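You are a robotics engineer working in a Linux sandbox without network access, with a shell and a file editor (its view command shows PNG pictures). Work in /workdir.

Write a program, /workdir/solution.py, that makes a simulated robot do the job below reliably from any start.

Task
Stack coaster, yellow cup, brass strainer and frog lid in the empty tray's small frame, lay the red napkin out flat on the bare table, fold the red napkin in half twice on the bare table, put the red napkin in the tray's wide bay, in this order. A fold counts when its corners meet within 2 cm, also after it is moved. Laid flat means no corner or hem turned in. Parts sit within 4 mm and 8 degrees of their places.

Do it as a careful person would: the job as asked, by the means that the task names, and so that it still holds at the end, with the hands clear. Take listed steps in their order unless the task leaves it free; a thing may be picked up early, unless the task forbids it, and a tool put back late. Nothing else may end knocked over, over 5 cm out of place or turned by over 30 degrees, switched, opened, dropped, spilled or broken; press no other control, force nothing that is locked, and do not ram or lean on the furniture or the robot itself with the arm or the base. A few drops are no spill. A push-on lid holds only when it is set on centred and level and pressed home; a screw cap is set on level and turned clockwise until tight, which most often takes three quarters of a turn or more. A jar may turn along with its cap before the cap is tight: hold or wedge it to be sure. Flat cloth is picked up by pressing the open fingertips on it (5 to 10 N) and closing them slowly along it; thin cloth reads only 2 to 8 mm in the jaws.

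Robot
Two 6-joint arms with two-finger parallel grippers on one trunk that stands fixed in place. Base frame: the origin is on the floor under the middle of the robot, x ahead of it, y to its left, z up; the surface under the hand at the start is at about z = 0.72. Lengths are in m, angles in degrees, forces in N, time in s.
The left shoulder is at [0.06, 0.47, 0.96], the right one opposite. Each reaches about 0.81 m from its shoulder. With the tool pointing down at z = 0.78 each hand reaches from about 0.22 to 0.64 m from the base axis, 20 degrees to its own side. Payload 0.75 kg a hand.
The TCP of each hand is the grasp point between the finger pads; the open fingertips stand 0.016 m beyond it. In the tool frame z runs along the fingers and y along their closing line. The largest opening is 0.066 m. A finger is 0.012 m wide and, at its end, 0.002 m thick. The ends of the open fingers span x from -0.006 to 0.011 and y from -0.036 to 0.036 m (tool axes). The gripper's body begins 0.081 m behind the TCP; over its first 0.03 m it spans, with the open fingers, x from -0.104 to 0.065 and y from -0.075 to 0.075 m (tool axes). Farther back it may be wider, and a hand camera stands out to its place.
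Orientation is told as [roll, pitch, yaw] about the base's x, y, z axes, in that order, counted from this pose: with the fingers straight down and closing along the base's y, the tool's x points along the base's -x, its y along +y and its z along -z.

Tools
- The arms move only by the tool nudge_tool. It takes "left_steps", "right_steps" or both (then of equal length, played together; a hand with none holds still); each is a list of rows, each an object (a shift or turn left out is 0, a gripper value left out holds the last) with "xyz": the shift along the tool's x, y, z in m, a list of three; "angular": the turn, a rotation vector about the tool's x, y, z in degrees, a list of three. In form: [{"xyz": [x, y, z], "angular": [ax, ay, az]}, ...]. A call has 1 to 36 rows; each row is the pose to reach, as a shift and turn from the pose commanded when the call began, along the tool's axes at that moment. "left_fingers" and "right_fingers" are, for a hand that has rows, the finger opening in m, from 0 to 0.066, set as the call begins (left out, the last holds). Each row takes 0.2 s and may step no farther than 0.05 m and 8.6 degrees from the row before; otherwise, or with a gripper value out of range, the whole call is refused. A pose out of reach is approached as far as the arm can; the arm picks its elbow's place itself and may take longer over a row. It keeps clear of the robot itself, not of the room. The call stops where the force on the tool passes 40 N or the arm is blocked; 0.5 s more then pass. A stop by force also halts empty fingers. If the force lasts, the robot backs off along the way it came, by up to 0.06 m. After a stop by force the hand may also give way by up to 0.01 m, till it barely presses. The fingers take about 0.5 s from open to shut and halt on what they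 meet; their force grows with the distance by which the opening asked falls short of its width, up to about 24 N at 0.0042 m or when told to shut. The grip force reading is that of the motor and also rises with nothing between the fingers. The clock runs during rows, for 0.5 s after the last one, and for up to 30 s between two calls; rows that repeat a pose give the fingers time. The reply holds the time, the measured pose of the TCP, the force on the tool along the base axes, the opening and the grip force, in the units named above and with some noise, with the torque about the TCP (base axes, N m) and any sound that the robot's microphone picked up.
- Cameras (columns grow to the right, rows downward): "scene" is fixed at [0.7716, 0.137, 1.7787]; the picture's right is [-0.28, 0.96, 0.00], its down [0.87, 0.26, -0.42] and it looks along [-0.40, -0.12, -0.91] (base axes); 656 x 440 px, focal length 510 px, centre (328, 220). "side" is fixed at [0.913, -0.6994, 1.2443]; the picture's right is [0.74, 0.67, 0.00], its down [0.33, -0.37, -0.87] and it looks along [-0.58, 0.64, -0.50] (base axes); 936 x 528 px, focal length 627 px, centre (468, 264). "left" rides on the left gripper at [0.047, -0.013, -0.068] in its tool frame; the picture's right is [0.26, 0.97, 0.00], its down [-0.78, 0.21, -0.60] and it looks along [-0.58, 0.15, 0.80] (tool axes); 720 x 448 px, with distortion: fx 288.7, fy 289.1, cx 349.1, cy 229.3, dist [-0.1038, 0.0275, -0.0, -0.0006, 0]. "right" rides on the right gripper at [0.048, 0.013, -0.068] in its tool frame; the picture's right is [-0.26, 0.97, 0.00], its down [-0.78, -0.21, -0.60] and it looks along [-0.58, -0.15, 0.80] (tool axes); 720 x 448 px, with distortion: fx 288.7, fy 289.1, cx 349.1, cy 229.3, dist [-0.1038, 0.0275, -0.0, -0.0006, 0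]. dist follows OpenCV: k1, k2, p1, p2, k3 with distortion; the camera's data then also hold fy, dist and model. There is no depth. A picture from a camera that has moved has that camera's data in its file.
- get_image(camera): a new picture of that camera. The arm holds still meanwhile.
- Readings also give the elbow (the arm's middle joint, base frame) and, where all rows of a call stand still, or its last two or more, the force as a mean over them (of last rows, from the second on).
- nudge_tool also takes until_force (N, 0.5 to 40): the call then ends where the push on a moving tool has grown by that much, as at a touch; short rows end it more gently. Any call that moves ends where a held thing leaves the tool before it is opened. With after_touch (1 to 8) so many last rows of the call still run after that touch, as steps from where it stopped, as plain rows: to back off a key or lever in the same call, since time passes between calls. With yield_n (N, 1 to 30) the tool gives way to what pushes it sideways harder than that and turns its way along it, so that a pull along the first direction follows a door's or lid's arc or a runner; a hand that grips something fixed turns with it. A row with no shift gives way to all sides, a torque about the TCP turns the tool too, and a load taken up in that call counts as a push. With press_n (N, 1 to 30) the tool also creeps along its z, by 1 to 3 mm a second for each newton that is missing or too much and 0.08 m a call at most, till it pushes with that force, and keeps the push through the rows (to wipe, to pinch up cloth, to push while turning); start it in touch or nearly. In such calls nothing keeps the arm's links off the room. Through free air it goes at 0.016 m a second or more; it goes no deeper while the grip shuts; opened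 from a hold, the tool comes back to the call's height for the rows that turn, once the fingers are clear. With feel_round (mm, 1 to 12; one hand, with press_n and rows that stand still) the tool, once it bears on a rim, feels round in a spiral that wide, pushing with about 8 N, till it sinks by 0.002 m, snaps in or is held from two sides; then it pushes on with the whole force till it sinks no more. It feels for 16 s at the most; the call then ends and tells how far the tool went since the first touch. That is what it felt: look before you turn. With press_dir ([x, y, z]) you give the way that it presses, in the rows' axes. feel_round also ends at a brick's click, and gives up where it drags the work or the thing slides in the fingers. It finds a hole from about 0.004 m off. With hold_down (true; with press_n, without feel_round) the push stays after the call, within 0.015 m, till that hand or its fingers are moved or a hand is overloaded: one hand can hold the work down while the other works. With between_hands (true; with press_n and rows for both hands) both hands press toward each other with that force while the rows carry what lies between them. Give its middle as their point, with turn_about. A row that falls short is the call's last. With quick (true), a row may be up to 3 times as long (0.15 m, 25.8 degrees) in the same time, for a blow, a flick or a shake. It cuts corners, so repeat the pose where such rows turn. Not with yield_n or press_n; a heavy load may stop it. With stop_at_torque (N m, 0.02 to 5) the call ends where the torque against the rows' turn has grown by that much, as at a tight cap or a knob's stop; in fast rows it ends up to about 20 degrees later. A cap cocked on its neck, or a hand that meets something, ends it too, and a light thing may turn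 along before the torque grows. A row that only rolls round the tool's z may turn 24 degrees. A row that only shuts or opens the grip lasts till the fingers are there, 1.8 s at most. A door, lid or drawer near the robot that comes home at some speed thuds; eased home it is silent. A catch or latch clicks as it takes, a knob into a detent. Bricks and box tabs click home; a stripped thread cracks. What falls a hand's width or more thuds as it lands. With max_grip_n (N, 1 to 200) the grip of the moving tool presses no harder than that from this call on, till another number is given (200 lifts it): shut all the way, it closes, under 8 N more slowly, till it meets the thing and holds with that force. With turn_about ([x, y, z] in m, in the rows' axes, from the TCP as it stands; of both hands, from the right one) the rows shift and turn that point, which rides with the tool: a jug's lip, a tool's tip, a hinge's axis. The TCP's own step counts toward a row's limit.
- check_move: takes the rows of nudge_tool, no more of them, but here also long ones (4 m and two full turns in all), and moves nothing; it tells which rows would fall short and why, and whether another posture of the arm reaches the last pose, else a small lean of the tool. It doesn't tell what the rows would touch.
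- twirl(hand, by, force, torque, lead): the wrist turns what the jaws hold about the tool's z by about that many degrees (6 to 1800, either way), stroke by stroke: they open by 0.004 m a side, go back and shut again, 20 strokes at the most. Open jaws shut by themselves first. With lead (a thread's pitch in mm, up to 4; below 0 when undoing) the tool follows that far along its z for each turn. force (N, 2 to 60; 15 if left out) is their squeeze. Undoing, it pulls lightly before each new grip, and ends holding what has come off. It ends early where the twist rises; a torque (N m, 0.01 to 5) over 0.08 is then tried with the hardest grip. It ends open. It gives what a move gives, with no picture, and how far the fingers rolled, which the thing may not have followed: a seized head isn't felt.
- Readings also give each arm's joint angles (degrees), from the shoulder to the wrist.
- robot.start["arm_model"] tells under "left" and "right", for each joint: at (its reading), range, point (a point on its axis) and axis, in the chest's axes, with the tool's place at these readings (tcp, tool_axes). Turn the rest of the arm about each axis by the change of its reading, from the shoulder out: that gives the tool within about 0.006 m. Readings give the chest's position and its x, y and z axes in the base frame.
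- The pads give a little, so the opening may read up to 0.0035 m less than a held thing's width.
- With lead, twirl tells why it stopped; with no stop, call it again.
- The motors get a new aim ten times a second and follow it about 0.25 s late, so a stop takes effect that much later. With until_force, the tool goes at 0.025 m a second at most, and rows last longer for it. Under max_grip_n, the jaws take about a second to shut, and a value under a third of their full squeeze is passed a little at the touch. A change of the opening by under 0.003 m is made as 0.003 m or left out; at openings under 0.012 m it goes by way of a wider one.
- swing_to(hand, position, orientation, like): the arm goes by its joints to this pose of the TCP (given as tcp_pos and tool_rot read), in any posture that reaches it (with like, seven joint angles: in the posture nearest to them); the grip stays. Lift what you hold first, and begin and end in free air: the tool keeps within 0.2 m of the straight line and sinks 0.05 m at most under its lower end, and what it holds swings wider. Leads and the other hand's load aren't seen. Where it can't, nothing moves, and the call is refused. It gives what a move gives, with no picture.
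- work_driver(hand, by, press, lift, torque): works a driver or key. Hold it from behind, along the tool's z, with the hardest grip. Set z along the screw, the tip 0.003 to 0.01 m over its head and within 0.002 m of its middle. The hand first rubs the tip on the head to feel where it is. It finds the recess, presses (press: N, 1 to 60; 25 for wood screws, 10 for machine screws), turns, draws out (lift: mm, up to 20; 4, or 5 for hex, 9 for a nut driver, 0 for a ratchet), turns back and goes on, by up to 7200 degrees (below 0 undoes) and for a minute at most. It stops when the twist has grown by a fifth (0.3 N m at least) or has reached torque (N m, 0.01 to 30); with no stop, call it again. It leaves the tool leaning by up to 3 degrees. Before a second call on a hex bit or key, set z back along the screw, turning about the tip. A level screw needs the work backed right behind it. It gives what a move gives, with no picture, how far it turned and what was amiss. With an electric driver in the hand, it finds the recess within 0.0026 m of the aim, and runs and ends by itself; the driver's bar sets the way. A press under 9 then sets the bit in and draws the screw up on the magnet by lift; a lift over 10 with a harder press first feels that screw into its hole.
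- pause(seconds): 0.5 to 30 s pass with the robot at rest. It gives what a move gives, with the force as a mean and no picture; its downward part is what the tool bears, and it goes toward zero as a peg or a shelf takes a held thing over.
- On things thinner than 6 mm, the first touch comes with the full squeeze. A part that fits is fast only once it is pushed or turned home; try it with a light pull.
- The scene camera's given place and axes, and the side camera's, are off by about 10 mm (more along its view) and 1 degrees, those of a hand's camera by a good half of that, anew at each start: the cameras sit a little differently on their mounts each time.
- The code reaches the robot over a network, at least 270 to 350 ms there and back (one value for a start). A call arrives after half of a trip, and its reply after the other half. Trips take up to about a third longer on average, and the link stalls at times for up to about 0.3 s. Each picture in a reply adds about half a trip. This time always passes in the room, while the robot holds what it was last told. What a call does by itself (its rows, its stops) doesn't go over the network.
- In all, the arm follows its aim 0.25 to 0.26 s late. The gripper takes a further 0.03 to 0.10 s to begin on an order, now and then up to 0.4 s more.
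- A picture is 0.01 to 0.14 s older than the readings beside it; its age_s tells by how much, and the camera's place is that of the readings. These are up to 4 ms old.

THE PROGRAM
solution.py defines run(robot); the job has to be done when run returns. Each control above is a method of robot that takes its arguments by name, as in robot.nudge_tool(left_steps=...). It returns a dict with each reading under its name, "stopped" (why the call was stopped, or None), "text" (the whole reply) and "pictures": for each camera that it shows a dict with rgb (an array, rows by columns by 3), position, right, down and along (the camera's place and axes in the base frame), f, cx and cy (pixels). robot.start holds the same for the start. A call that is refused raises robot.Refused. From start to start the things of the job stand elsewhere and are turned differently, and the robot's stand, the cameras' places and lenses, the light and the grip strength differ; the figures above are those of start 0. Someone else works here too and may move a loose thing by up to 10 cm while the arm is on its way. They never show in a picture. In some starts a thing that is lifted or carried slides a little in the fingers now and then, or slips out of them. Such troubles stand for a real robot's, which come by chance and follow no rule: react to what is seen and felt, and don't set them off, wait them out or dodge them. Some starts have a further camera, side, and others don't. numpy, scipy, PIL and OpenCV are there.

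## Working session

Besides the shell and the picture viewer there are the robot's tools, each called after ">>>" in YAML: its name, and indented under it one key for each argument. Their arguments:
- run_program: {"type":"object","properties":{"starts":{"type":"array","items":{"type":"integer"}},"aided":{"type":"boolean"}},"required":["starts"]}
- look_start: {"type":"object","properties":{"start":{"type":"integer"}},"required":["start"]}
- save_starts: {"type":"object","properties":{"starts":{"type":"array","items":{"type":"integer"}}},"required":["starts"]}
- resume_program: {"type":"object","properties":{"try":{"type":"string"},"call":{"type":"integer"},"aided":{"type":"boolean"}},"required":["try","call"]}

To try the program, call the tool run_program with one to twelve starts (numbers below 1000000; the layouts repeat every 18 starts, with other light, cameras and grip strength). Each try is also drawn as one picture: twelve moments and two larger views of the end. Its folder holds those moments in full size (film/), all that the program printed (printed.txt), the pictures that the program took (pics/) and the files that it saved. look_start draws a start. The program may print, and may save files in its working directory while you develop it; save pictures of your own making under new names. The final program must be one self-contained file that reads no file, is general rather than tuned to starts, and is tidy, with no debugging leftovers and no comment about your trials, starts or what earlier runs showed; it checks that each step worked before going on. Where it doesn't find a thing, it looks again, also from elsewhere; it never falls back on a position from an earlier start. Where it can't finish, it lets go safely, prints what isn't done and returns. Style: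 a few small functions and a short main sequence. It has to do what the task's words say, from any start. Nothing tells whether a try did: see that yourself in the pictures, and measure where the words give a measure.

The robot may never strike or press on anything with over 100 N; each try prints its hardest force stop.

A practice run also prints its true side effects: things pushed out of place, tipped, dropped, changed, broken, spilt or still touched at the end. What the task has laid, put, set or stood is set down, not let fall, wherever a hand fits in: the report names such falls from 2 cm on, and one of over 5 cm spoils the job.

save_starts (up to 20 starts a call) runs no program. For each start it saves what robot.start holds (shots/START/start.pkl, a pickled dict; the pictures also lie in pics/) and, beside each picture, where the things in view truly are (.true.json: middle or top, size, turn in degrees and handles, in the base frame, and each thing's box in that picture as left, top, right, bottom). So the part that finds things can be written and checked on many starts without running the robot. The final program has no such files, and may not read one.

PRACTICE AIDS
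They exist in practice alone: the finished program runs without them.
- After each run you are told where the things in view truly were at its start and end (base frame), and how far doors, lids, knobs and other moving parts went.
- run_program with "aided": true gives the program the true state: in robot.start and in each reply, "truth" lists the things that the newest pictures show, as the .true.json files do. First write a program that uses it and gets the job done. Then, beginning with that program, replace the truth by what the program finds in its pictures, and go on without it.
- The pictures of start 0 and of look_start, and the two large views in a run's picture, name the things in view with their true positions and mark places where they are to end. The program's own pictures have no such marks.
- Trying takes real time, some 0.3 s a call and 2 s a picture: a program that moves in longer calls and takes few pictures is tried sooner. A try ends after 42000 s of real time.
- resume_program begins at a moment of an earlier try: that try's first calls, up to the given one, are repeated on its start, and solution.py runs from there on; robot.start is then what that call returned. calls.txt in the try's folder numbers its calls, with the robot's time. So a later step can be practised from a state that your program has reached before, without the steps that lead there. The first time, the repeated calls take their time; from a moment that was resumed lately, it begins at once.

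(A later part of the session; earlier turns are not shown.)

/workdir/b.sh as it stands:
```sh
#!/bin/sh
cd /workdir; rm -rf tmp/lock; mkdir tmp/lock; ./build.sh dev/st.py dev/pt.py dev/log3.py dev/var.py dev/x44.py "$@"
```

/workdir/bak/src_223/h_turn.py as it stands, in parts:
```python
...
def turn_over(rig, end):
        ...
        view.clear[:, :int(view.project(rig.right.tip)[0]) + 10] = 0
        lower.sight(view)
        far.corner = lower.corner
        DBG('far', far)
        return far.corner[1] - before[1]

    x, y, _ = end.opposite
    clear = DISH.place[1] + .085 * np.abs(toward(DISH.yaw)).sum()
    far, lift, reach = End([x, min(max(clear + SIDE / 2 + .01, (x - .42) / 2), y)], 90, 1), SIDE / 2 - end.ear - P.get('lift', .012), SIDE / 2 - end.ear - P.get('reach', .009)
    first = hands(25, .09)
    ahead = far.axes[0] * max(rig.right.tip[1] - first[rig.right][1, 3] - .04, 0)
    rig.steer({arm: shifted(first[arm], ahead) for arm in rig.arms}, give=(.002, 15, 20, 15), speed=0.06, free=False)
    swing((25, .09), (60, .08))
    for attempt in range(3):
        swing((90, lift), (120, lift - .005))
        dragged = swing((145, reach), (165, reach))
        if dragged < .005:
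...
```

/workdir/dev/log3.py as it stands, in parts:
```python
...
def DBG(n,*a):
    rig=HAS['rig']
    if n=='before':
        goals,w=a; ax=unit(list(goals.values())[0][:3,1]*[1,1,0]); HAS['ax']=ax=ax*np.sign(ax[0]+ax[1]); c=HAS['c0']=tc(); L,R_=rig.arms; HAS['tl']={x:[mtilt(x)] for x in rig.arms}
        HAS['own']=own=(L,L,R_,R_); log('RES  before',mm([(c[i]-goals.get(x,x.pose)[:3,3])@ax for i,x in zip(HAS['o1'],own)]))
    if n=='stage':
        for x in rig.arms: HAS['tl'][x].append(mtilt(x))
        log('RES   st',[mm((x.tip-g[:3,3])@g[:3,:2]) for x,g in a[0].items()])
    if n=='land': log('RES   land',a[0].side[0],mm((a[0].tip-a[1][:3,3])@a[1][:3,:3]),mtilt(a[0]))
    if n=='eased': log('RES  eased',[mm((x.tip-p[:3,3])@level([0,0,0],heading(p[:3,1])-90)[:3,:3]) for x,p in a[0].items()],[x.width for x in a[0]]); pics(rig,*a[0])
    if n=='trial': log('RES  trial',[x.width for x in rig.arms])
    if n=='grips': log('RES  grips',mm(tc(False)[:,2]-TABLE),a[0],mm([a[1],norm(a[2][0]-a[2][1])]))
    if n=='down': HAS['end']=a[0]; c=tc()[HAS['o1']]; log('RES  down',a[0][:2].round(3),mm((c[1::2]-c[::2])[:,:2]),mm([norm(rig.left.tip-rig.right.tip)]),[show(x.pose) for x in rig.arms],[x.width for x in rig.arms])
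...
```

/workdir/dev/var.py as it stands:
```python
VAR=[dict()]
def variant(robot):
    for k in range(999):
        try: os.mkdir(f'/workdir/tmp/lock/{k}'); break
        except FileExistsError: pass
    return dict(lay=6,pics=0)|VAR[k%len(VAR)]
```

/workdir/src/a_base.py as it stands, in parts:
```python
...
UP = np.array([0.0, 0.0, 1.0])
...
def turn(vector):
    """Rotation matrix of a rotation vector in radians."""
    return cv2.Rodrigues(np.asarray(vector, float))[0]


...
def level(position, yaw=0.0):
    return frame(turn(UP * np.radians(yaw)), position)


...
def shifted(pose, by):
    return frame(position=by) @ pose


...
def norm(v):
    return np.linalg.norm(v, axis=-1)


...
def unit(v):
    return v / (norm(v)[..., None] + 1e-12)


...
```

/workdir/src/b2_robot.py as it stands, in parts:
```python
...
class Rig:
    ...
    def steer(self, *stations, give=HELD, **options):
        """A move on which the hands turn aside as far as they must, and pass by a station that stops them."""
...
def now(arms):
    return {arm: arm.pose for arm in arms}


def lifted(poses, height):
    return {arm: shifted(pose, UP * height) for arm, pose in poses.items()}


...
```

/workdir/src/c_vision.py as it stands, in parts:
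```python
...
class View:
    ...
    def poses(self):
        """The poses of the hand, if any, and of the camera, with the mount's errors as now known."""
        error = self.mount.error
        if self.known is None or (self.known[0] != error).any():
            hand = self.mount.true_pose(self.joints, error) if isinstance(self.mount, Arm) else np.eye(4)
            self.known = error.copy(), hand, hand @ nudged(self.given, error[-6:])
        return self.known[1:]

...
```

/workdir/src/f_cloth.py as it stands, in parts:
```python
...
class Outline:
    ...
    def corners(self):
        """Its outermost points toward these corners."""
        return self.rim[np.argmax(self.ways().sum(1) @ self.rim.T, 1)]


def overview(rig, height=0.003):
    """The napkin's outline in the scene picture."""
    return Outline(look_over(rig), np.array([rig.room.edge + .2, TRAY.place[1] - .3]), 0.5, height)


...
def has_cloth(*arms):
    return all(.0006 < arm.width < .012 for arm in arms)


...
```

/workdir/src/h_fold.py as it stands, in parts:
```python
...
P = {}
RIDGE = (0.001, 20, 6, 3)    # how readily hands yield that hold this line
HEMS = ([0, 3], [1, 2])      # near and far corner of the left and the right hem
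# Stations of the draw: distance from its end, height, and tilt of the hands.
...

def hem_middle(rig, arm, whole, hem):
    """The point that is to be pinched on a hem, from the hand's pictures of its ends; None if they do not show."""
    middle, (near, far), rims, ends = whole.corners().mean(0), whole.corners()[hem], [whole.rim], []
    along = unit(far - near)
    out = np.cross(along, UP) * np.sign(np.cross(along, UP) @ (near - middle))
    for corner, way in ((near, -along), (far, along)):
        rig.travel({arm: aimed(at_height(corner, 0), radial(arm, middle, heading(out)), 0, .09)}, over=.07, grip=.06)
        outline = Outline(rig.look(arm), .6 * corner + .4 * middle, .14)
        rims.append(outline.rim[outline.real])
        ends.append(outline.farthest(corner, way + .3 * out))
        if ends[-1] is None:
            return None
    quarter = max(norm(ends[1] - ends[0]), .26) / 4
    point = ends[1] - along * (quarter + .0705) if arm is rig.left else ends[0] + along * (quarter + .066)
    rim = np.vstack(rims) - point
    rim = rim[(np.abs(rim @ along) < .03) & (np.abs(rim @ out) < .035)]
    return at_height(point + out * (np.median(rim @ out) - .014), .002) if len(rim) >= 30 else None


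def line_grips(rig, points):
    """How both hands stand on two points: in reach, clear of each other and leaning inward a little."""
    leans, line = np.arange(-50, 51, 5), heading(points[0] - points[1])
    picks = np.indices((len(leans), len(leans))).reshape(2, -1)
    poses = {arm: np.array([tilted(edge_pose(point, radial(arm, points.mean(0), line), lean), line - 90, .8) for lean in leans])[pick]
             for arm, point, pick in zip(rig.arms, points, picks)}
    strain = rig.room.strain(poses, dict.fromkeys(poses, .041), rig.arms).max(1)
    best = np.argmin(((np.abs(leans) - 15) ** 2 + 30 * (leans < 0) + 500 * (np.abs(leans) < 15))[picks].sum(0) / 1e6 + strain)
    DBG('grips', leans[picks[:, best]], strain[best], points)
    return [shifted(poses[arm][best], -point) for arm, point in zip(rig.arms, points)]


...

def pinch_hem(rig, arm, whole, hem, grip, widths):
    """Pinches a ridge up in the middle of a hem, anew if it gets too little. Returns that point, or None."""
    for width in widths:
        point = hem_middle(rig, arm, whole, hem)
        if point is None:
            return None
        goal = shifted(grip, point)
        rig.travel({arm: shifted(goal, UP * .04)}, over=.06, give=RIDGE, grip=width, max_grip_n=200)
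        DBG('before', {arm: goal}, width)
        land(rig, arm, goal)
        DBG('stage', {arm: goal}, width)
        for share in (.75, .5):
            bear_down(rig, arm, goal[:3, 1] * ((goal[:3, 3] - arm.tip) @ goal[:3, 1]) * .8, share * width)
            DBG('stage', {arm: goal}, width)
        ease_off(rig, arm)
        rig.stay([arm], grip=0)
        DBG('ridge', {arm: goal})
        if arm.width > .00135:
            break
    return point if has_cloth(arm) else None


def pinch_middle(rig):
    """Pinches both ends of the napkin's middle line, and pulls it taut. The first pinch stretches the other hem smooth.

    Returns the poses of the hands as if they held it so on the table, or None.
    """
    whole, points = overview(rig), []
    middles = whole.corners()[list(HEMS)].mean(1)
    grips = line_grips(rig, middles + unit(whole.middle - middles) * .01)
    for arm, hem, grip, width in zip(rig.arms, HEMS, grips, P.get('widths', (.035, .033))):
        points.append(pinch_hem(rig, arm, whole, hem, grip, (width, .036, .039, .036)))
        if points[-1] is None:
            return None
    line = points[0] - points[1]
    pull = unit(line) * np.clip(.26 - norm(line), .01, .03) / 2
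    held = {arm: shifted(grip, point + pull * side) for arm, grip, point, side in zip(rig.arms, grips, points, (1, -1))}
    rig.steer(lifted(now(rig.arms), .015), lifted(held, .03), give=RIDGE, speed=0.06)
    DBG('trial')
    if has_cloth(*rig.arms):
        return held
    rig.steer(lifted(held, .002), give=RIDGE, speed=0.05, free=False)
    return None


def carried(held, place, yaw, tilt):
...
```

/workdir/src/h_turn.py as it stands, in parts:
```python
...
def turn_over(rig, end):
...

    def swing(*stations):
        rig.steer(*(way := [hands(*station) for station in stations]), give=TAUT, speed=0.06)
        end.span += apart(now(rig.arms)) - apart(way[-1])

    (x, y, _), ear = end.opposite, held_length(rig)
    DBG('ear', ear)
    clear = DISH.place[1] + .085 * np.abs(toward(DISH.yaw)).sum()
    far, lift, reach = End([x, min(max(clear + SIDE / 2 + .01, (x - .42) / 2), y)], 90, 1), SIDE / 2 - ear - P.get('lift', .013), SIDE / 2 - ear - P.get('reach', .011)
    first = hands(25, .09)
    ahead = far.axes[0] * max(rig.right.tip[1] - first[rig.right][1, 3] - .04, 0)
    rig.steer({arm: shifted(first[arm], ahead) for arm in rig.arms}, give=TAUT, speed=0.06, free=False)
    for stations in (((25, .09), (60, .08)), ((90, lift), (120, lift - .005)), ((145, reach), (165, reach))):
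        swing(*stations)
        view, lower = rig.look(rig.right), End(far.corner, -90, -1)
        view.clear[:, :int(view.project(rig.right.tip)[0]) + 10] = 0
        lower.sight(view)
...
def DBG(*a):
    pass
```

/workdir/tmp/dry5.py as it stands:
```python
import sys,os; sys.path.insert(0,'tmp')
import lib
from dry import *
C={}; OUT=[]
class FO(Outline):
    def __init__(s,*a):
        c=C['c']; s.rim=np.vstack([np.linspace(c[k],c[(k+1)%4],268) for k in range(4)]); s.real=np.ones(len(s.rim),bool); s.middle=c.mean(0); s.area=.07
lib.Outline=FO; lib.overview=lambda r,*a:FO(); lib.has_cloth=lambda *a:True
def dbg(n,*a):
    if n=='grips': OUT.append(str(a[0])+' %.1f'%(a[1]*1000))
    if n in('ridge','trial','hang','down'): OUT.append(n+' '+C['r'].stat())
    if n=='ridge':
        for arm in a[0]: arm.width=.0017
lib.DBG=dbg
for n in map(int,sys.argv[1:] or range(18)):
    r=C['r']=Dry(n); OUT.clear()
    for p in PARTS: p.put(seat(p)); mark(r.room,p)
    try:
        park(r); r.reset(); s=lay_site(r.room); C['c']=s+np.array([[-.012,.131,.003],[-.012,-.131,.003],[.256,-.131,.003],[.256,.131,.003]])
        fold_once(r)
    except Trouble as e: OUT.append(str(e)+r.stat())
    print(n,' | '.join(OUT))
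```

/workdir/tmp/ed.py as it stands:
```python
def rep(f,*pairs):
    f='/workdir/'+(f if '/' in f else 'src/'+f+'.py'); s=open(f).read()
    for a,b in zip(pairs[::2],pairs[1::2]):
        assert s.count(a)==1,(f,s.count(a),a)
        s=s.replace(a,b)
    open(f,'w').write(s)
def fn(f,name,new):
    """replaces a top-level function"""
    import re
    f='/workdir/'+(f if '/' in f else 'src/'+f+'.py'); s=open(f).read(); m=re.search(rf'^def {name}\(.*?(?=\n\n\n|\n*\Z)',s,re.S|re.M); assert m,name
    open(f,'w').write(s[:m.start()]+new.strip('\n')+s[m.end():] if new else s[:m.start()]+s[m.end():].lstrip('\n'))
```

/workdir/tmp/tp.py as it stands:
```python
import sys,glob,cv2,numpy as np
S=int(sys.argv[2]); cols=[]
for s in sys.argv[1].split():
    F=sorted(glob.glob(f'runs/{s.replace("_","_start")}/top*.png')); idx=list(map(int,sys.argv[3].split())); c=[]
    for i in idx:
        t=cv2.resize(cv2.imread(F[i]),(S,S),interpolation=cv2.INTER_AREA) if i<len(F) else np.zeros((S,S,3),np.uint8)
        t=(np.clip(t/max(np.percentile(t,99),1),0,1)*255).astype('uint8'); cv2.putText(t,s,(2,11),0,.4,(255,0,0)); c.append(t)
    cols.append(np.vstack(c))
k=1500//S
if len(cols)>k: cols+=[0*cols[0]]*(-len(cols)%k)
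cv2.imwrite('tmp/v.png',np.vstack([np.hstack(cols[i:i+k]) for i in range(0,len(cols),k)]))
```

```bash
cd /workdir && python3 tmp/tp.py '249_398 249_399 249_401 249_402 249_403 249_405' 250 '0 1 2 3'; for s in 406 408 403; do echo == $s; grep "^RES" runs/249_start$s/dev.txt | sed -n '/RES final/,/RES laid/p' | grep -v "pressed" | cut -c1-170; done
```

```text
== 406
RES final [([0, 0, 0], 0), ([-1, 0, 0], 0), ([-1, 0, 0], 0), ([-1, 1, 1], 0)]
RES state stacked 178
RES  overview 0.0199 [153, 157] -21 0.83 [131, 142, 145, 133] (0.31, 0.766)
RES  overview 0.0195 [151, 155] -21 0.83 [128, 140, 146, 129] (0.31, 0.766)
RES heap [[118, 82, 1], [4, 49, 1], [154, -92, 1], [238, 76, 6]] (0.42, 0.754)
RES  overview 0.0293 [187, 219] -35 0.71 [126, 138, 221, 184] (0.42, 0.754)
RES  hem [(1, 20), (2, 3)] [[118, 83], [4, 50], [154, -91], [238, 77]]
RES  close r (2, [3, -1, 2], 104, 101, 89)
RES  sweep True r 0.0017 hd-256 t10>104 [0, -2, -2] [[6, 2, -9]]
RES  pulled -40 (1, [-7, 22, 2], -4, 99) [216, 45] [[118, 83], [10, 32], [180, -94], [241, 81]]
RES  straight ([2, -16], -14, -4, 99) [216] 0.0017
RES  close l (1, [-2, 6, 2], -4, 26, 92)
RES  sweep True l 0.0031 hd-4 t35>-4 [2, -4, 1] [[13, -14, -1]]
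RES  spread [175. 221. 268. 201.] [269. 330.] [2, 13, 20, 4] (0.74, 0.754) 0.121 [0.0031, 0.0014]
RES  release hd-46 t12>143 [24] [13, -13, 6] [175. 217. 266. 201.] [267. 328.]
RES  overview 0.0575 [255, 263] 12 0.86 [250, 239, 261, 199] (0.79, 0.743)
RES  hem [(1, 21), (2, 7)] [[145, 107], [-46, 100], [-8, -118], [256, -62]]
RES  close r (2, [4, 0, -4], 57, 57, 82)
RES  sweep True r 0.0014 hd57 t5>57 [-1, -2, -2] [[8, 3, -5]]
RES  pulled -65 (1, [-14, 16, 2], -11, 68) [214, -2] [[144, 107], [-37, 61], [93, -104], [253, -64]]
RES  straight ([2, -43], -41, -11, 68) [214] 0.0014
RES  close l (1, [-4, 16, 2], -11, -11, 86)
RES  sweep True l 0.0025 hd-11 t5>-11 [-1, -2, 0] [[5, 1, 1]]
RES  spread [190. 237. 270. 172.] [262. 335.] [1, 11, 12, 4] (0.72, 0.755) 0.121 [0.0022, 0.0014]
RES  release hd-46 t14>140 [15] [5, 0, 0] [186. 234. 269. 173.] [262. 330.]
RES  overview 0.0562 [233, 277] 1 0.87 [243, 229, 262, 193] (0.77, 0.741)
RES  hem [(1, 11), (2, 8)] [[176, 69], [-13, 115], [-9, -114], [260, -82]]
RES  close r (2, [5, 0, -1], 52, 58, 83)
RES  sweep True r 0.0014 hd52 t5>52 [-1, -1, -2] [[10, 3, -5]]
RES  pulled -63 (1, [-12, -4, 2], -30, 77) [232, 22] [[176, 70], [-13, 98], [96, -103], [258, -84]]
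RES  straight ([-3, -26], -38, -30, 77) [232] 0.0014
RES  close l (1, [-12, 0, 2], -30, -42, 68)
RES  sweep True l 0.0025 hd-30 t30>-30 [0, -1, 0] [[17, 1, -3]]
RES  spread [184. 245. 273. 199.] [274. 346.] [2, 11, 11, 4] (0.74, 0.75) 0.121 [0.0025, 0.0011]
RES  release hd-46 t13>142 [15] [19, 0, -2] [180. 239. 269. 199.] [272. 340.]
RES  overview 0.0567 [237, 275] 4 0.87 [241, 228, 263, 202] (0.79, 0.741)
RES  hem [(1, 13), (2, 8)] [[157, 93], [-22, 122], [-13, -115], [255, -78]]
RES  close r (2, [4, -1, 0], 52, 58, 79)
RES  sweep True r 0.0017 hd52 t5>52 [0, 2, -2] [[14, 4, -11]]
RES  pulled -65 (1, [-7, -10, 0], -27, 74) [234, 9] [[156, 94], [-26, 85], [92, -113], [244, -86]]
RES  straight ([2, -43], -25, -27, 74) [234] 0.0017
RES  close l (1, [-7, -6, 0], -27, -28, 73)
RES  sweep True l 0.0034 hd-27 t20>-27 [2, -1, 0] [[22, 6, -5]]
RES  spread [177. 251. 263. 200.] [269. 343.] [2, 11, 16, 4] (0.71, 0.755) 0.121 [0.0039, 0.0017]
RES  release hd-47 t13>143 [19] [19, 6, 0] [173. 245. 263. 200.] [268. 338.]
RES  overview 0.054 [247, 259] 5 0.85 [236, 231, 257, 202] (0.75, 0.744)
RES  hem [(1, 14), (2, 13)] [[152, 88], [-18, 123], [-20, -120], [247, -88]]
RES  close r (2, [5, 0, -3], 50, 53, 51)
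RES  sweep True r 0.0017 hd50 t5>50 [-2, -1, -2] [[10, 4, -5]]
RES  pulled -66 (1, [-8, -7, -1], -42, 72) [238, 5] [[151, 88], [-30, 94], [84, -112], [240, -91]]
RES  straight ([-7, -32], -38, -42, 72) [238] 0.0017
RES  close l (1, [-8, -5, -1], -42, -40, 75)
RES  sweep True l 0.0022 hd-32 t15>-32 [-2, -2, 0] [[12, 3, -7]]
RES  spread [177. 250. 268. 226.] [296. 345.] [10, 18, 11, 4] (0.73, 0.753) 0.121 [0.0022, 0.0017]
RES  release hd-45 t14>138 [14] [10, 1, -9] [173. 242. 268. 225.] [294. 338.]
RES lay_out Trouble the napkin does not lie flat
RES Trouble the napkin does not lie flat
== 408
RES final [([1, -1, 0], 0), ([0, -1, 0], 0), ([0, 0, 0], 0), ([0, 0, 1], 0)]
RES state stacked 158
RES  overview 0.0204 [158, 159] 21 0.81 [129, 143, 154, 133] (0.32, 0.766)
RES  overview 0.0198 [155, 158] 21 0.81 [126, 139, 154, 130] (0.32, 0.766)
RES heap [[83, 69, 1], [-5, -23, 1], [254, -5, 1], [178, 151, 1]] (0.43, 0.776)
RES  overview 0.0292 [196, 252] 6 0.59 [113, 181, 251, 157] (0.43, 0.776)
RES  hem [(1, 2), (2, 8)] [[83, 68], [-5, -24], [254, -6], [178, 150]]
RES  tow [597, 88] [-123, -103] [[460, 163], [318, 115], [512, -40], [601, 130]]
RES  overview 0.0387 [229, 244] -38 0.69 [154, 190, 224, 212] (0.55, 0.76)
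RES  hem [(1, 18), (2, 9)] [[74, 67], [-68, 19], [126, -136], [215, 34]]
RES  close r (2, [-5, -1, 2], 158, 159, 86)
RES  sweep True r 0.0016 hd-182 t20>-2 [-2, 2, -3] [[16, 0, 5]]
RES  pulled -40 (1, [-3, 1, 2], 18, 88) [229, 12] [[72, 67], [-23, -74], [193, -147], [215, 45]]
RES  straight ([41, -92], -13, 18, 88) [229] 0.002
RES  close l (1, [0, 1, 2], 18, 18, 85)
RES  sweep True l 0.0016 hd18 t35>18 [-1, 0, -3] [[16, -3, -21]]
RES  spread [267. 250. 237. 214.] [354. 330.] [1, 26, 7, 1] (0.78, 0.758) 0.121 [0.0016, 0.002]
RES  release hd-45 t14>142 [11] [20, -3, -20] [259. 242. 237. 214.] [354. 317.]
RES  overview 0.0615 [257, 279] 0 0.86 [279, 254, 245, 235] (0.84, 0.747)
RES  hem [(1, 11), (2, 15)] [[249, 127], [-28, 130], [-5, -129], [232, -86]]
RES  close r (2, [-6, 2, 2], 60, 49, 57)
RES  sweep True r 0.0016 hd60 t10>60 [4, -5, -3] [[7, -3, -3]]
RES  straight ([0, 0], -35, -35, 61) [261] 0.0016
RES  close l (1, [3, -2, -8], -35, -42, 80)
RES  sweep True l 0.0012 hd-35 t10>-35 [-2, 5, -3] [[12, 0, -4]]
RES  spread [278. 257. 236. 213.] [359. 333.] [2, 6, 10, 1] (0.83, 0.752) 0.121 [0.0004, 0.0016]
RES  release hd-45 t15>137 [1] [13, 1, -4] [274. 256. 237. 213.] [360. 331.]
RES  overview 0.0623 [249, 282] -3 0.89 [268, 236, 238, 236] (0.86, 0.747)
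RES  hem [(1, 4), (2, 11)] [[263, 115], [-11, 105], [1, -132], [235, -97]]
RES  close r (2, [-8, -2, 2], 69, 59, 43)
RES  sweep True r 0.002 hd69 t10>69 [-1, 5, -3] [[12, -2, -3]]
RES  pulled -64 None [216, 24] [[256, 114], [-11, 60], [94, -127], [232, -99]]
RES  straight None [216] 0.002
RES  overview 0.0485 [237, 271] 5 0.76 [259, 226, 152, 233] (0.67, 0.769)
RES  hem [(1, 5), (2, 18)] [[256, 114], [-12, 61], [100, -131], [232, -99]]
RES  close r (2, [-4, -1, -3], 84, 78, 110)
RES  sweep True r 0.0027 hd84 t20>84 [3, 4, -2] [[33, 0, -27]]
RES  pulled -40 (1, [-9, 3, -2], 8, 124) [195, 53] [[250, 113], [18, -13], [167, -136], [210, -128]]
RES  straight ([26, -74], -18, 8, 124) [195] 0.0027
RES  close l (1, [-3, 19, -2], 8, -16, 137)
RES  sweep True l 0.002 hd8 t35>8 [2, -5, -1] [[21, -13, -19]]
RES  STRAIN 6.6 ['hd-45 t55>-45', 'hd53 t78>54']
RES  STRAIN 4.8 ['hd-45 t10>-45', 'hd45 t11>45']
RES  spread [258. 204.  94. 245.] [294. 251.] [1, 24, 35, 1] (0.55, 0.78) 0.085 [0.002, 0.0027]
RES  release hd-43 t15>153 [8] [25, -16, -23] [246. 195.  94. 247.] [295. 240.]
RES lay_out Trouble the napkin does not lie flat
RES Trouble the napkin does not lie flat
== 403
RES final [([-1, 1, 0], 0), ([0, 1, 0], 0), ([1, 0, 0], 0), ([1, 0, 1], 0)]
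RES state stacked 255
RES  overview 0.0206 [156, 161] -37 0.82 [130, 145, 146, 133] (0.31, 0.766)
RES  overview 0.0199 [153, 158] -37 0.82 [130, 142, 143, 131] (0.31, 0.766)
RES heap [[158, 90, 1], [94, -39, 1], [234, -94, 1], [216, 81, 1]] (0.32, 0.779)
RES  overview 0.022 [149, 220] -21 0.67 [43, 209, 147, 211] (0.32, 0.779)
RES  hem [(1, 2), (2, 4)] [[158, 89], [94, -40], [234, -95], [216, 80]]
RES  close r (2, [-1, -4, 2], 122, 121, 90)
RES  sweep True r 0.0016 hd-258 t25>102 [5, -4, -1] [[12, -2, -4]]
RES  pulled -40 (1, [0, -1, 2], 18, 86) [232, 119] [[173, 30], [83, -81], [277, -203], [240, 23]]
RES  straight ([-11, -43], 22, 18, 86) [232] 0.0016
RES  close l (1, [-3, 0, 2], 18, 19, 89)
RES  sweep True l 0.0021 hd-2 t35>-2 [0, 0, -1] [[15, -7, -6]]
RES  spread [264. 257. 272. 267.] [386. 363.] [5, 15, 14, 3] (0.9, 0.74) 0.121 [0.0019, 0.0016]
RES  release hd-45 t13>140 [14] [18, -7, -8] [260. 249. 272. 267.] [385. 355.]
RES  overview 0.0687 [271, 281] 4 0.9 [263, 257, 258, 265] (0.92, 0.731)
RES laid [1, 2, 3, 0] [268, 268, 270, 267] [372, 386] [3, 4, 3, 5] (0.92, 0.731)
```

View /workdir/tmp/v.png

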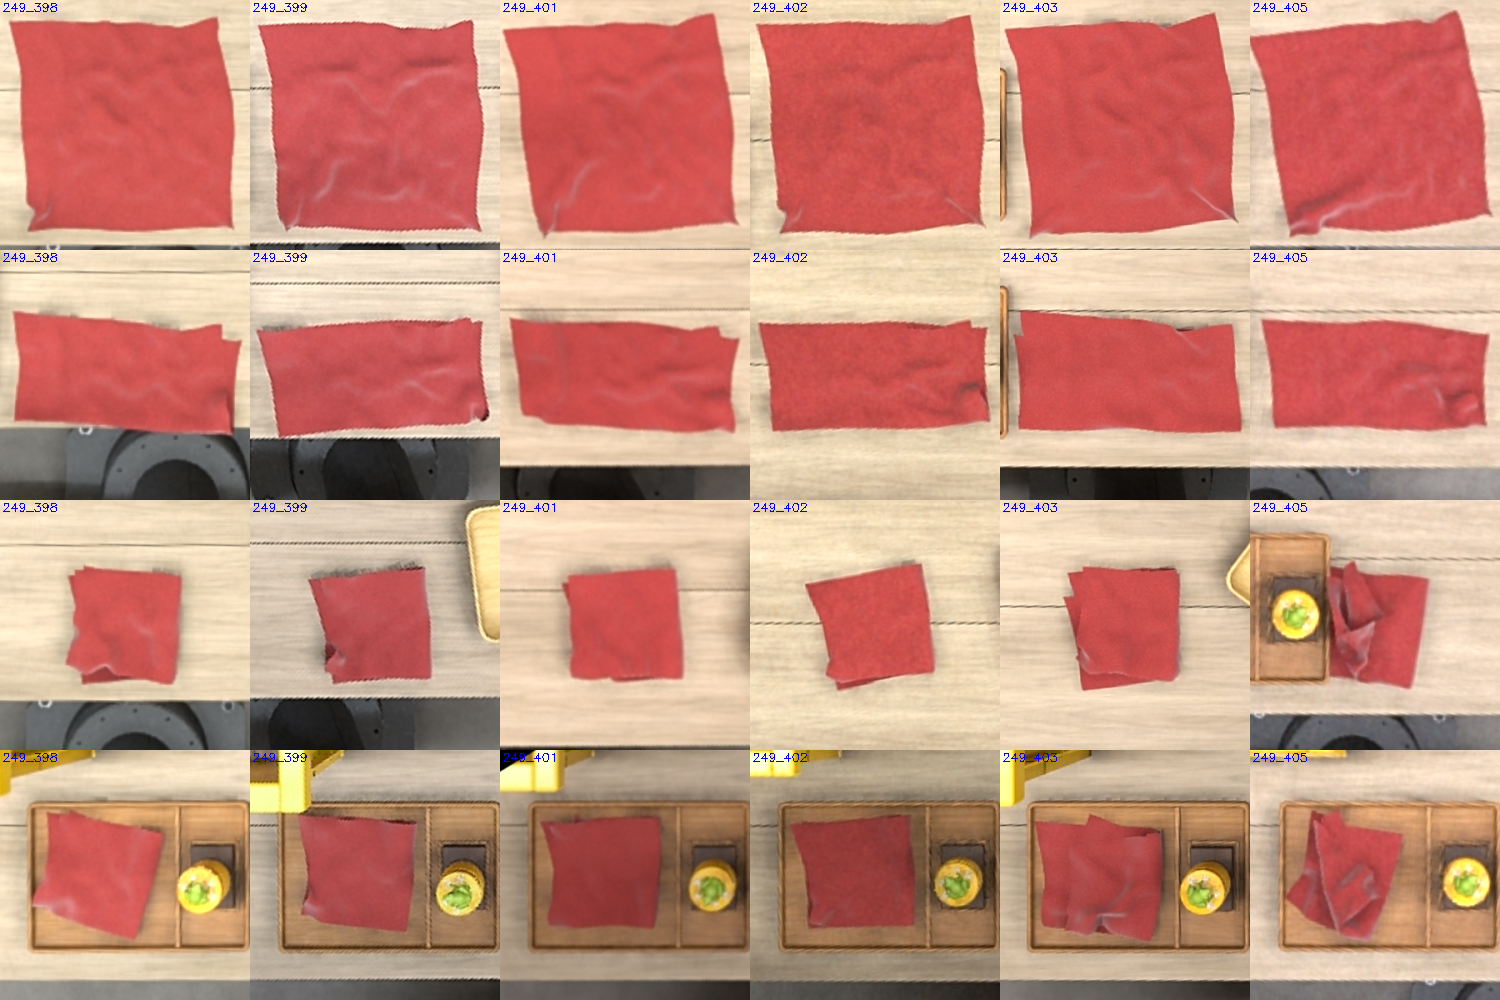

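```bash
cd /workdir && python3 tmp/ov.py 249 '406 408' '2 3 4 5 6' 300; cat dev/x47.py | head -30 | cut -c1-200
```

```text
def draw_down(rig, slack):
    line = rig.left.tip - rig.right.tip
    held = {arm: shifted(arm.pose, unit(line) * slack * side / 2) for arm, side in zip(rig.arms, (1, -1))}
    (ahead, height, tilt), yaw, end = DRAW[0], wrap(heading(line) - 90), easiest_end(rig, held)
    first, last = at_height(rig.right.tip + line / 2, height), end + [ahead, 0, height]
    def L(tag,pic=False):
        c=tc()[HAS['o1']]; h=np.array([rig.left.tip]*2+[rig.right.tip]*2)
        if pic:
            for a in rig.arms: rig.look(a)
        log('RES  d',tag,'T-B',mm((c[1::2]-c[::2])[:,:2]),'y',mm((c-h)[:,1]),'x',mm((c-h)[:,0]),'z',mm(c[:,2]-TABLE),mm([norm(h[0]-h[2])])); return (c[1::2]-c[::2])[:,1].mean()
    def St(prof): return [carried(held,end+[a,s,h],0,t) for (a,h,t),s in zip(DRAW,prof)]
    def up(prof): rig.steer(carried(held,end+[.03,0,.08],0,20),carried(held,end+[.12,prof[0]/2,.145],0,10),St(prof)[0],give=RIDGE,speed=.1)
    def down(tag,prof,pic=False):
        L(tag+' hang',pic); S=St(prof); rig.steer(*S[1:3],give=RIDGE,speed=.06); L(tag+' mid ',pic); rig.steer(*S[3:],give=RIDGE,speed=.06); return L(tag+' END ')
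    rig.steer(lifted(held, .03), give=RIDGE, speed=0.08)
    rig.steer(lifted(held, height - .005), give=RIDGE, speed=0.08)
    rig.steer(*[carried(held, first + (last - first) * share ** 2, yaw * (1 - share), tilt * share)
                for share in (.25, .5, .75, 1)], give=RIDGE, speed=0.1)
    PR={'0':np.zeros(6),'e':.035*np.array([1,1,.3,0,0,0]),'l':.07*np.array([1,1,.76,.52,.26,0])}; res={}
    low,high=lane(rig.room,end[0],SIDE/2+.012)
    for k,p in PR.items(): p-=np.clip(end[1]+p[0]-high,0,max(end[1]-low,0))
    res['0']=down('0',PR['0'],True)
    for k in P.get('order','el'):
        try: up(PR[k]); res[k]=down(k,PR[k])
        except Trouble as e: log('RES  d',k,e)
    k=min(res,key=lambda k:abs(res[k]-6)); up(PR[k]); down(k,PR[k])
    DBG('down', end)
    rig.stay(rig.arms, grip=.025)
    rig.steer({arm: shifted(arm.pose, [-.012, 0, .03]) for arm in rig.arms}, speed=0.05)
```

View /workdir/tmp/v.png

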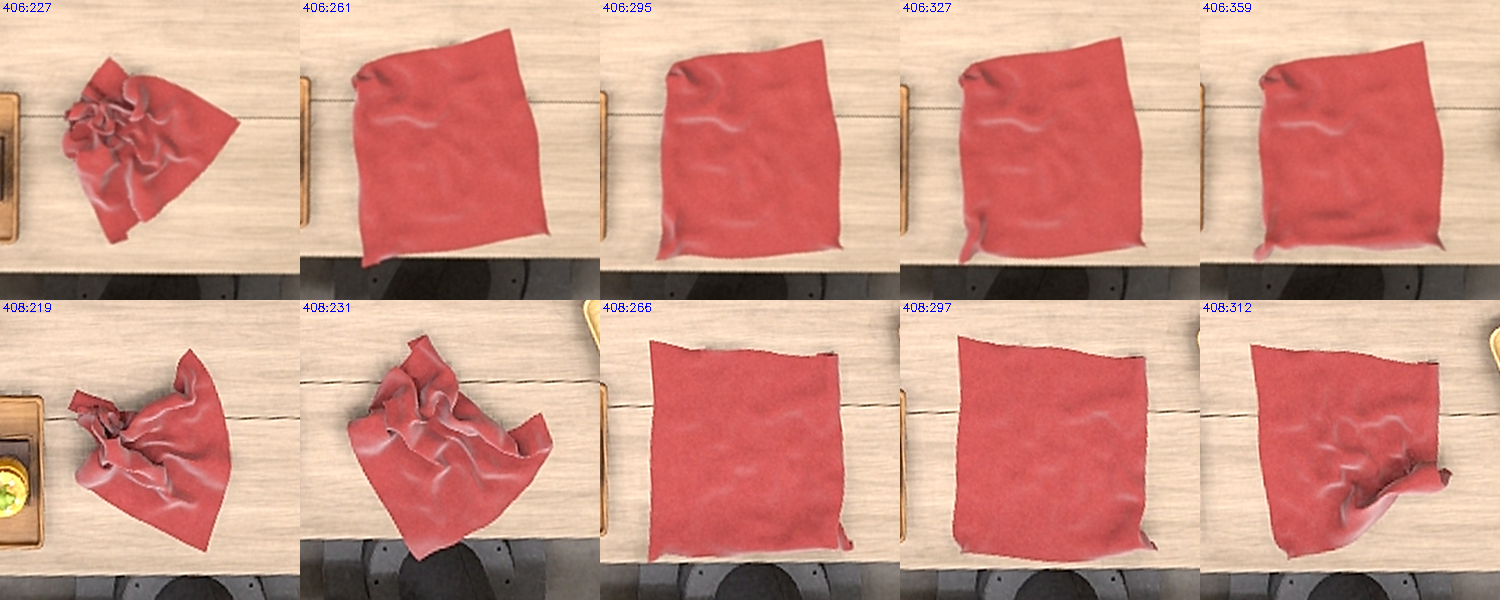

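```bash
cd /workdir && grep -o "P.get('lift', [.0-9]*), SIDE / 2 - ear - P.get('reach', [.0-9]*)" bak/src_242/h_turn.py; cd tmp && python3 - <<'E'
from ed import *
fn('h_fold','pinch_middle','''
def pinch_middle(rig):
    """Pinches both ends of the napkin's middle line, and pulls it taut.

    Returns the poses of the hands as if they held it so on the table, or None.
    """
    whole, points = overview(rig), {}
    middles = whole.corners()[list(HEMS.values())].mean(1)
    grips = line_grips(rig, middles + unit(whole.middle - middles) * .01)
    for arm in (rig.right, rig.left):
        points[arm] = pinch_hem(rig, arm, whole, level([0, 0, 0], P.get('skew', 15)) @ grips[arm])
        if points[arm] is None:
            return None
    line = points[rig.left] - points[rig.right]
    pull = unit(line) * np.clip(.26 - norm(line), .01, .03) / 2
    held = {arm: shifted(grips[arm], points[arm] + pull * side) for arm, side in zip(rig.arms, (1, -1))}
    rig.steer(lifted(now(rig.arms), .015), lifted(held, .03), give=RIDGE, speed=0.06)
    DBG('trial')
    if has_cloth(*rig.arms):
        return held
    rig.steer(lifted(held, .002), give=RIDGE, speed=0.05, free=False)
    return None
''')
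rep('h_fold','HEMS = ([0, 3], [1, 2])      # near and far corner of the left and the right hem','HEMS = {"left": [0, 3], "right": [1, 2]}    # the near and the far corner of each side',
 'def hem_middle(rig, arm, whole, hem):','def hem_middle(rig, arm, whole):','whole.corners()[hem]','whole.corners()[HEMS[arm.side]]',
 "pinched on a hem, from the hand's pictures","pinched on the hand's hem, from pictures",
 'def pinch_hem(rig, arm, whole, hem, grip, widths):','def pinch_hem(rig, arm, whole, grip):',
 'for width in widths:',"for width in (P.get('w', .034) + .0015 * (arm is rig.left), .037, .04, .037):",'hem_middle(rig, arm, whole, hem)','hem_middle(rig, arm, whole)',
 'return [shifted(poses[arm][best], -point) for arm, point in zip(rig.arms, points)]','return {arm: shifted(poses[arm][best], -point) for arm, point in zip(rig.arms, points)}')
rep('h_turn',"P.get('lift', .013)","P.get('lift', .012)","P.get('reach', .011)","P.get('reach', .01)")
rep('dev/log3.py',"ax=unit(list(goals.values())[0][:3,1]*[1,1,0]);","ax=turn(-UP*np.radians(P.get('skew',15)))@unit(list(goals.values())[0][:3,1]*[1,1,0]);")
open('/workdir/dev/var.py','w').write("VAR=[dict(skew=12,lay=4),dict(skew=22,w=.035,lay=4)]\n")
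E
cd ..; ./b.sh; sed -i 's/^lib.DBG=dbg/lib.DBG=dbg; lib.P["skew"]=22; lib.draw_down=lambda *a:0/' tmp/dry5.py; time python3 tmp/dry5.py 2 5 6 9 10 11 12 16
```

```text
P.get('lift', .011), SIDE / 2 - ear - P.get('reach', .009)
2294 solution.py
2 [15 15] 0.0 | ridge 16/45/85 | ridge 11/45/63 | trial 16/46/84
5 [15 15] 0.0 | ridge 19/47/82 | ridge 12/29/58 | trial 18/32/82
6 [15 15] 0.0 | ridge 20/45/86 | ridge 10/32/56 | trial 19/34/85
9 [10 15] 0.0 | ridge 24/40/101 | ridge 2/53/50 | trial 23/35/100
10 [15 15] 0.0 | ridge 24/39/102 | ridge 5/45/50 | trial 23/35/100
11 [-15  20] 0.0 | ridge 22/52/77 | ridge 9/43/66 | trial 22/44/76
12 [-15  35] 0.0 | ridge 39/27/99 MISS137 | ridge 10/50/70 | trial 52/44/108
16 [15 15] 0.0 | ridge 22/41/95 | ridge 7/38/52 | trial 22/36/94
real	0m4.523s
user	0m4.529s
sys	0m0.117s
```

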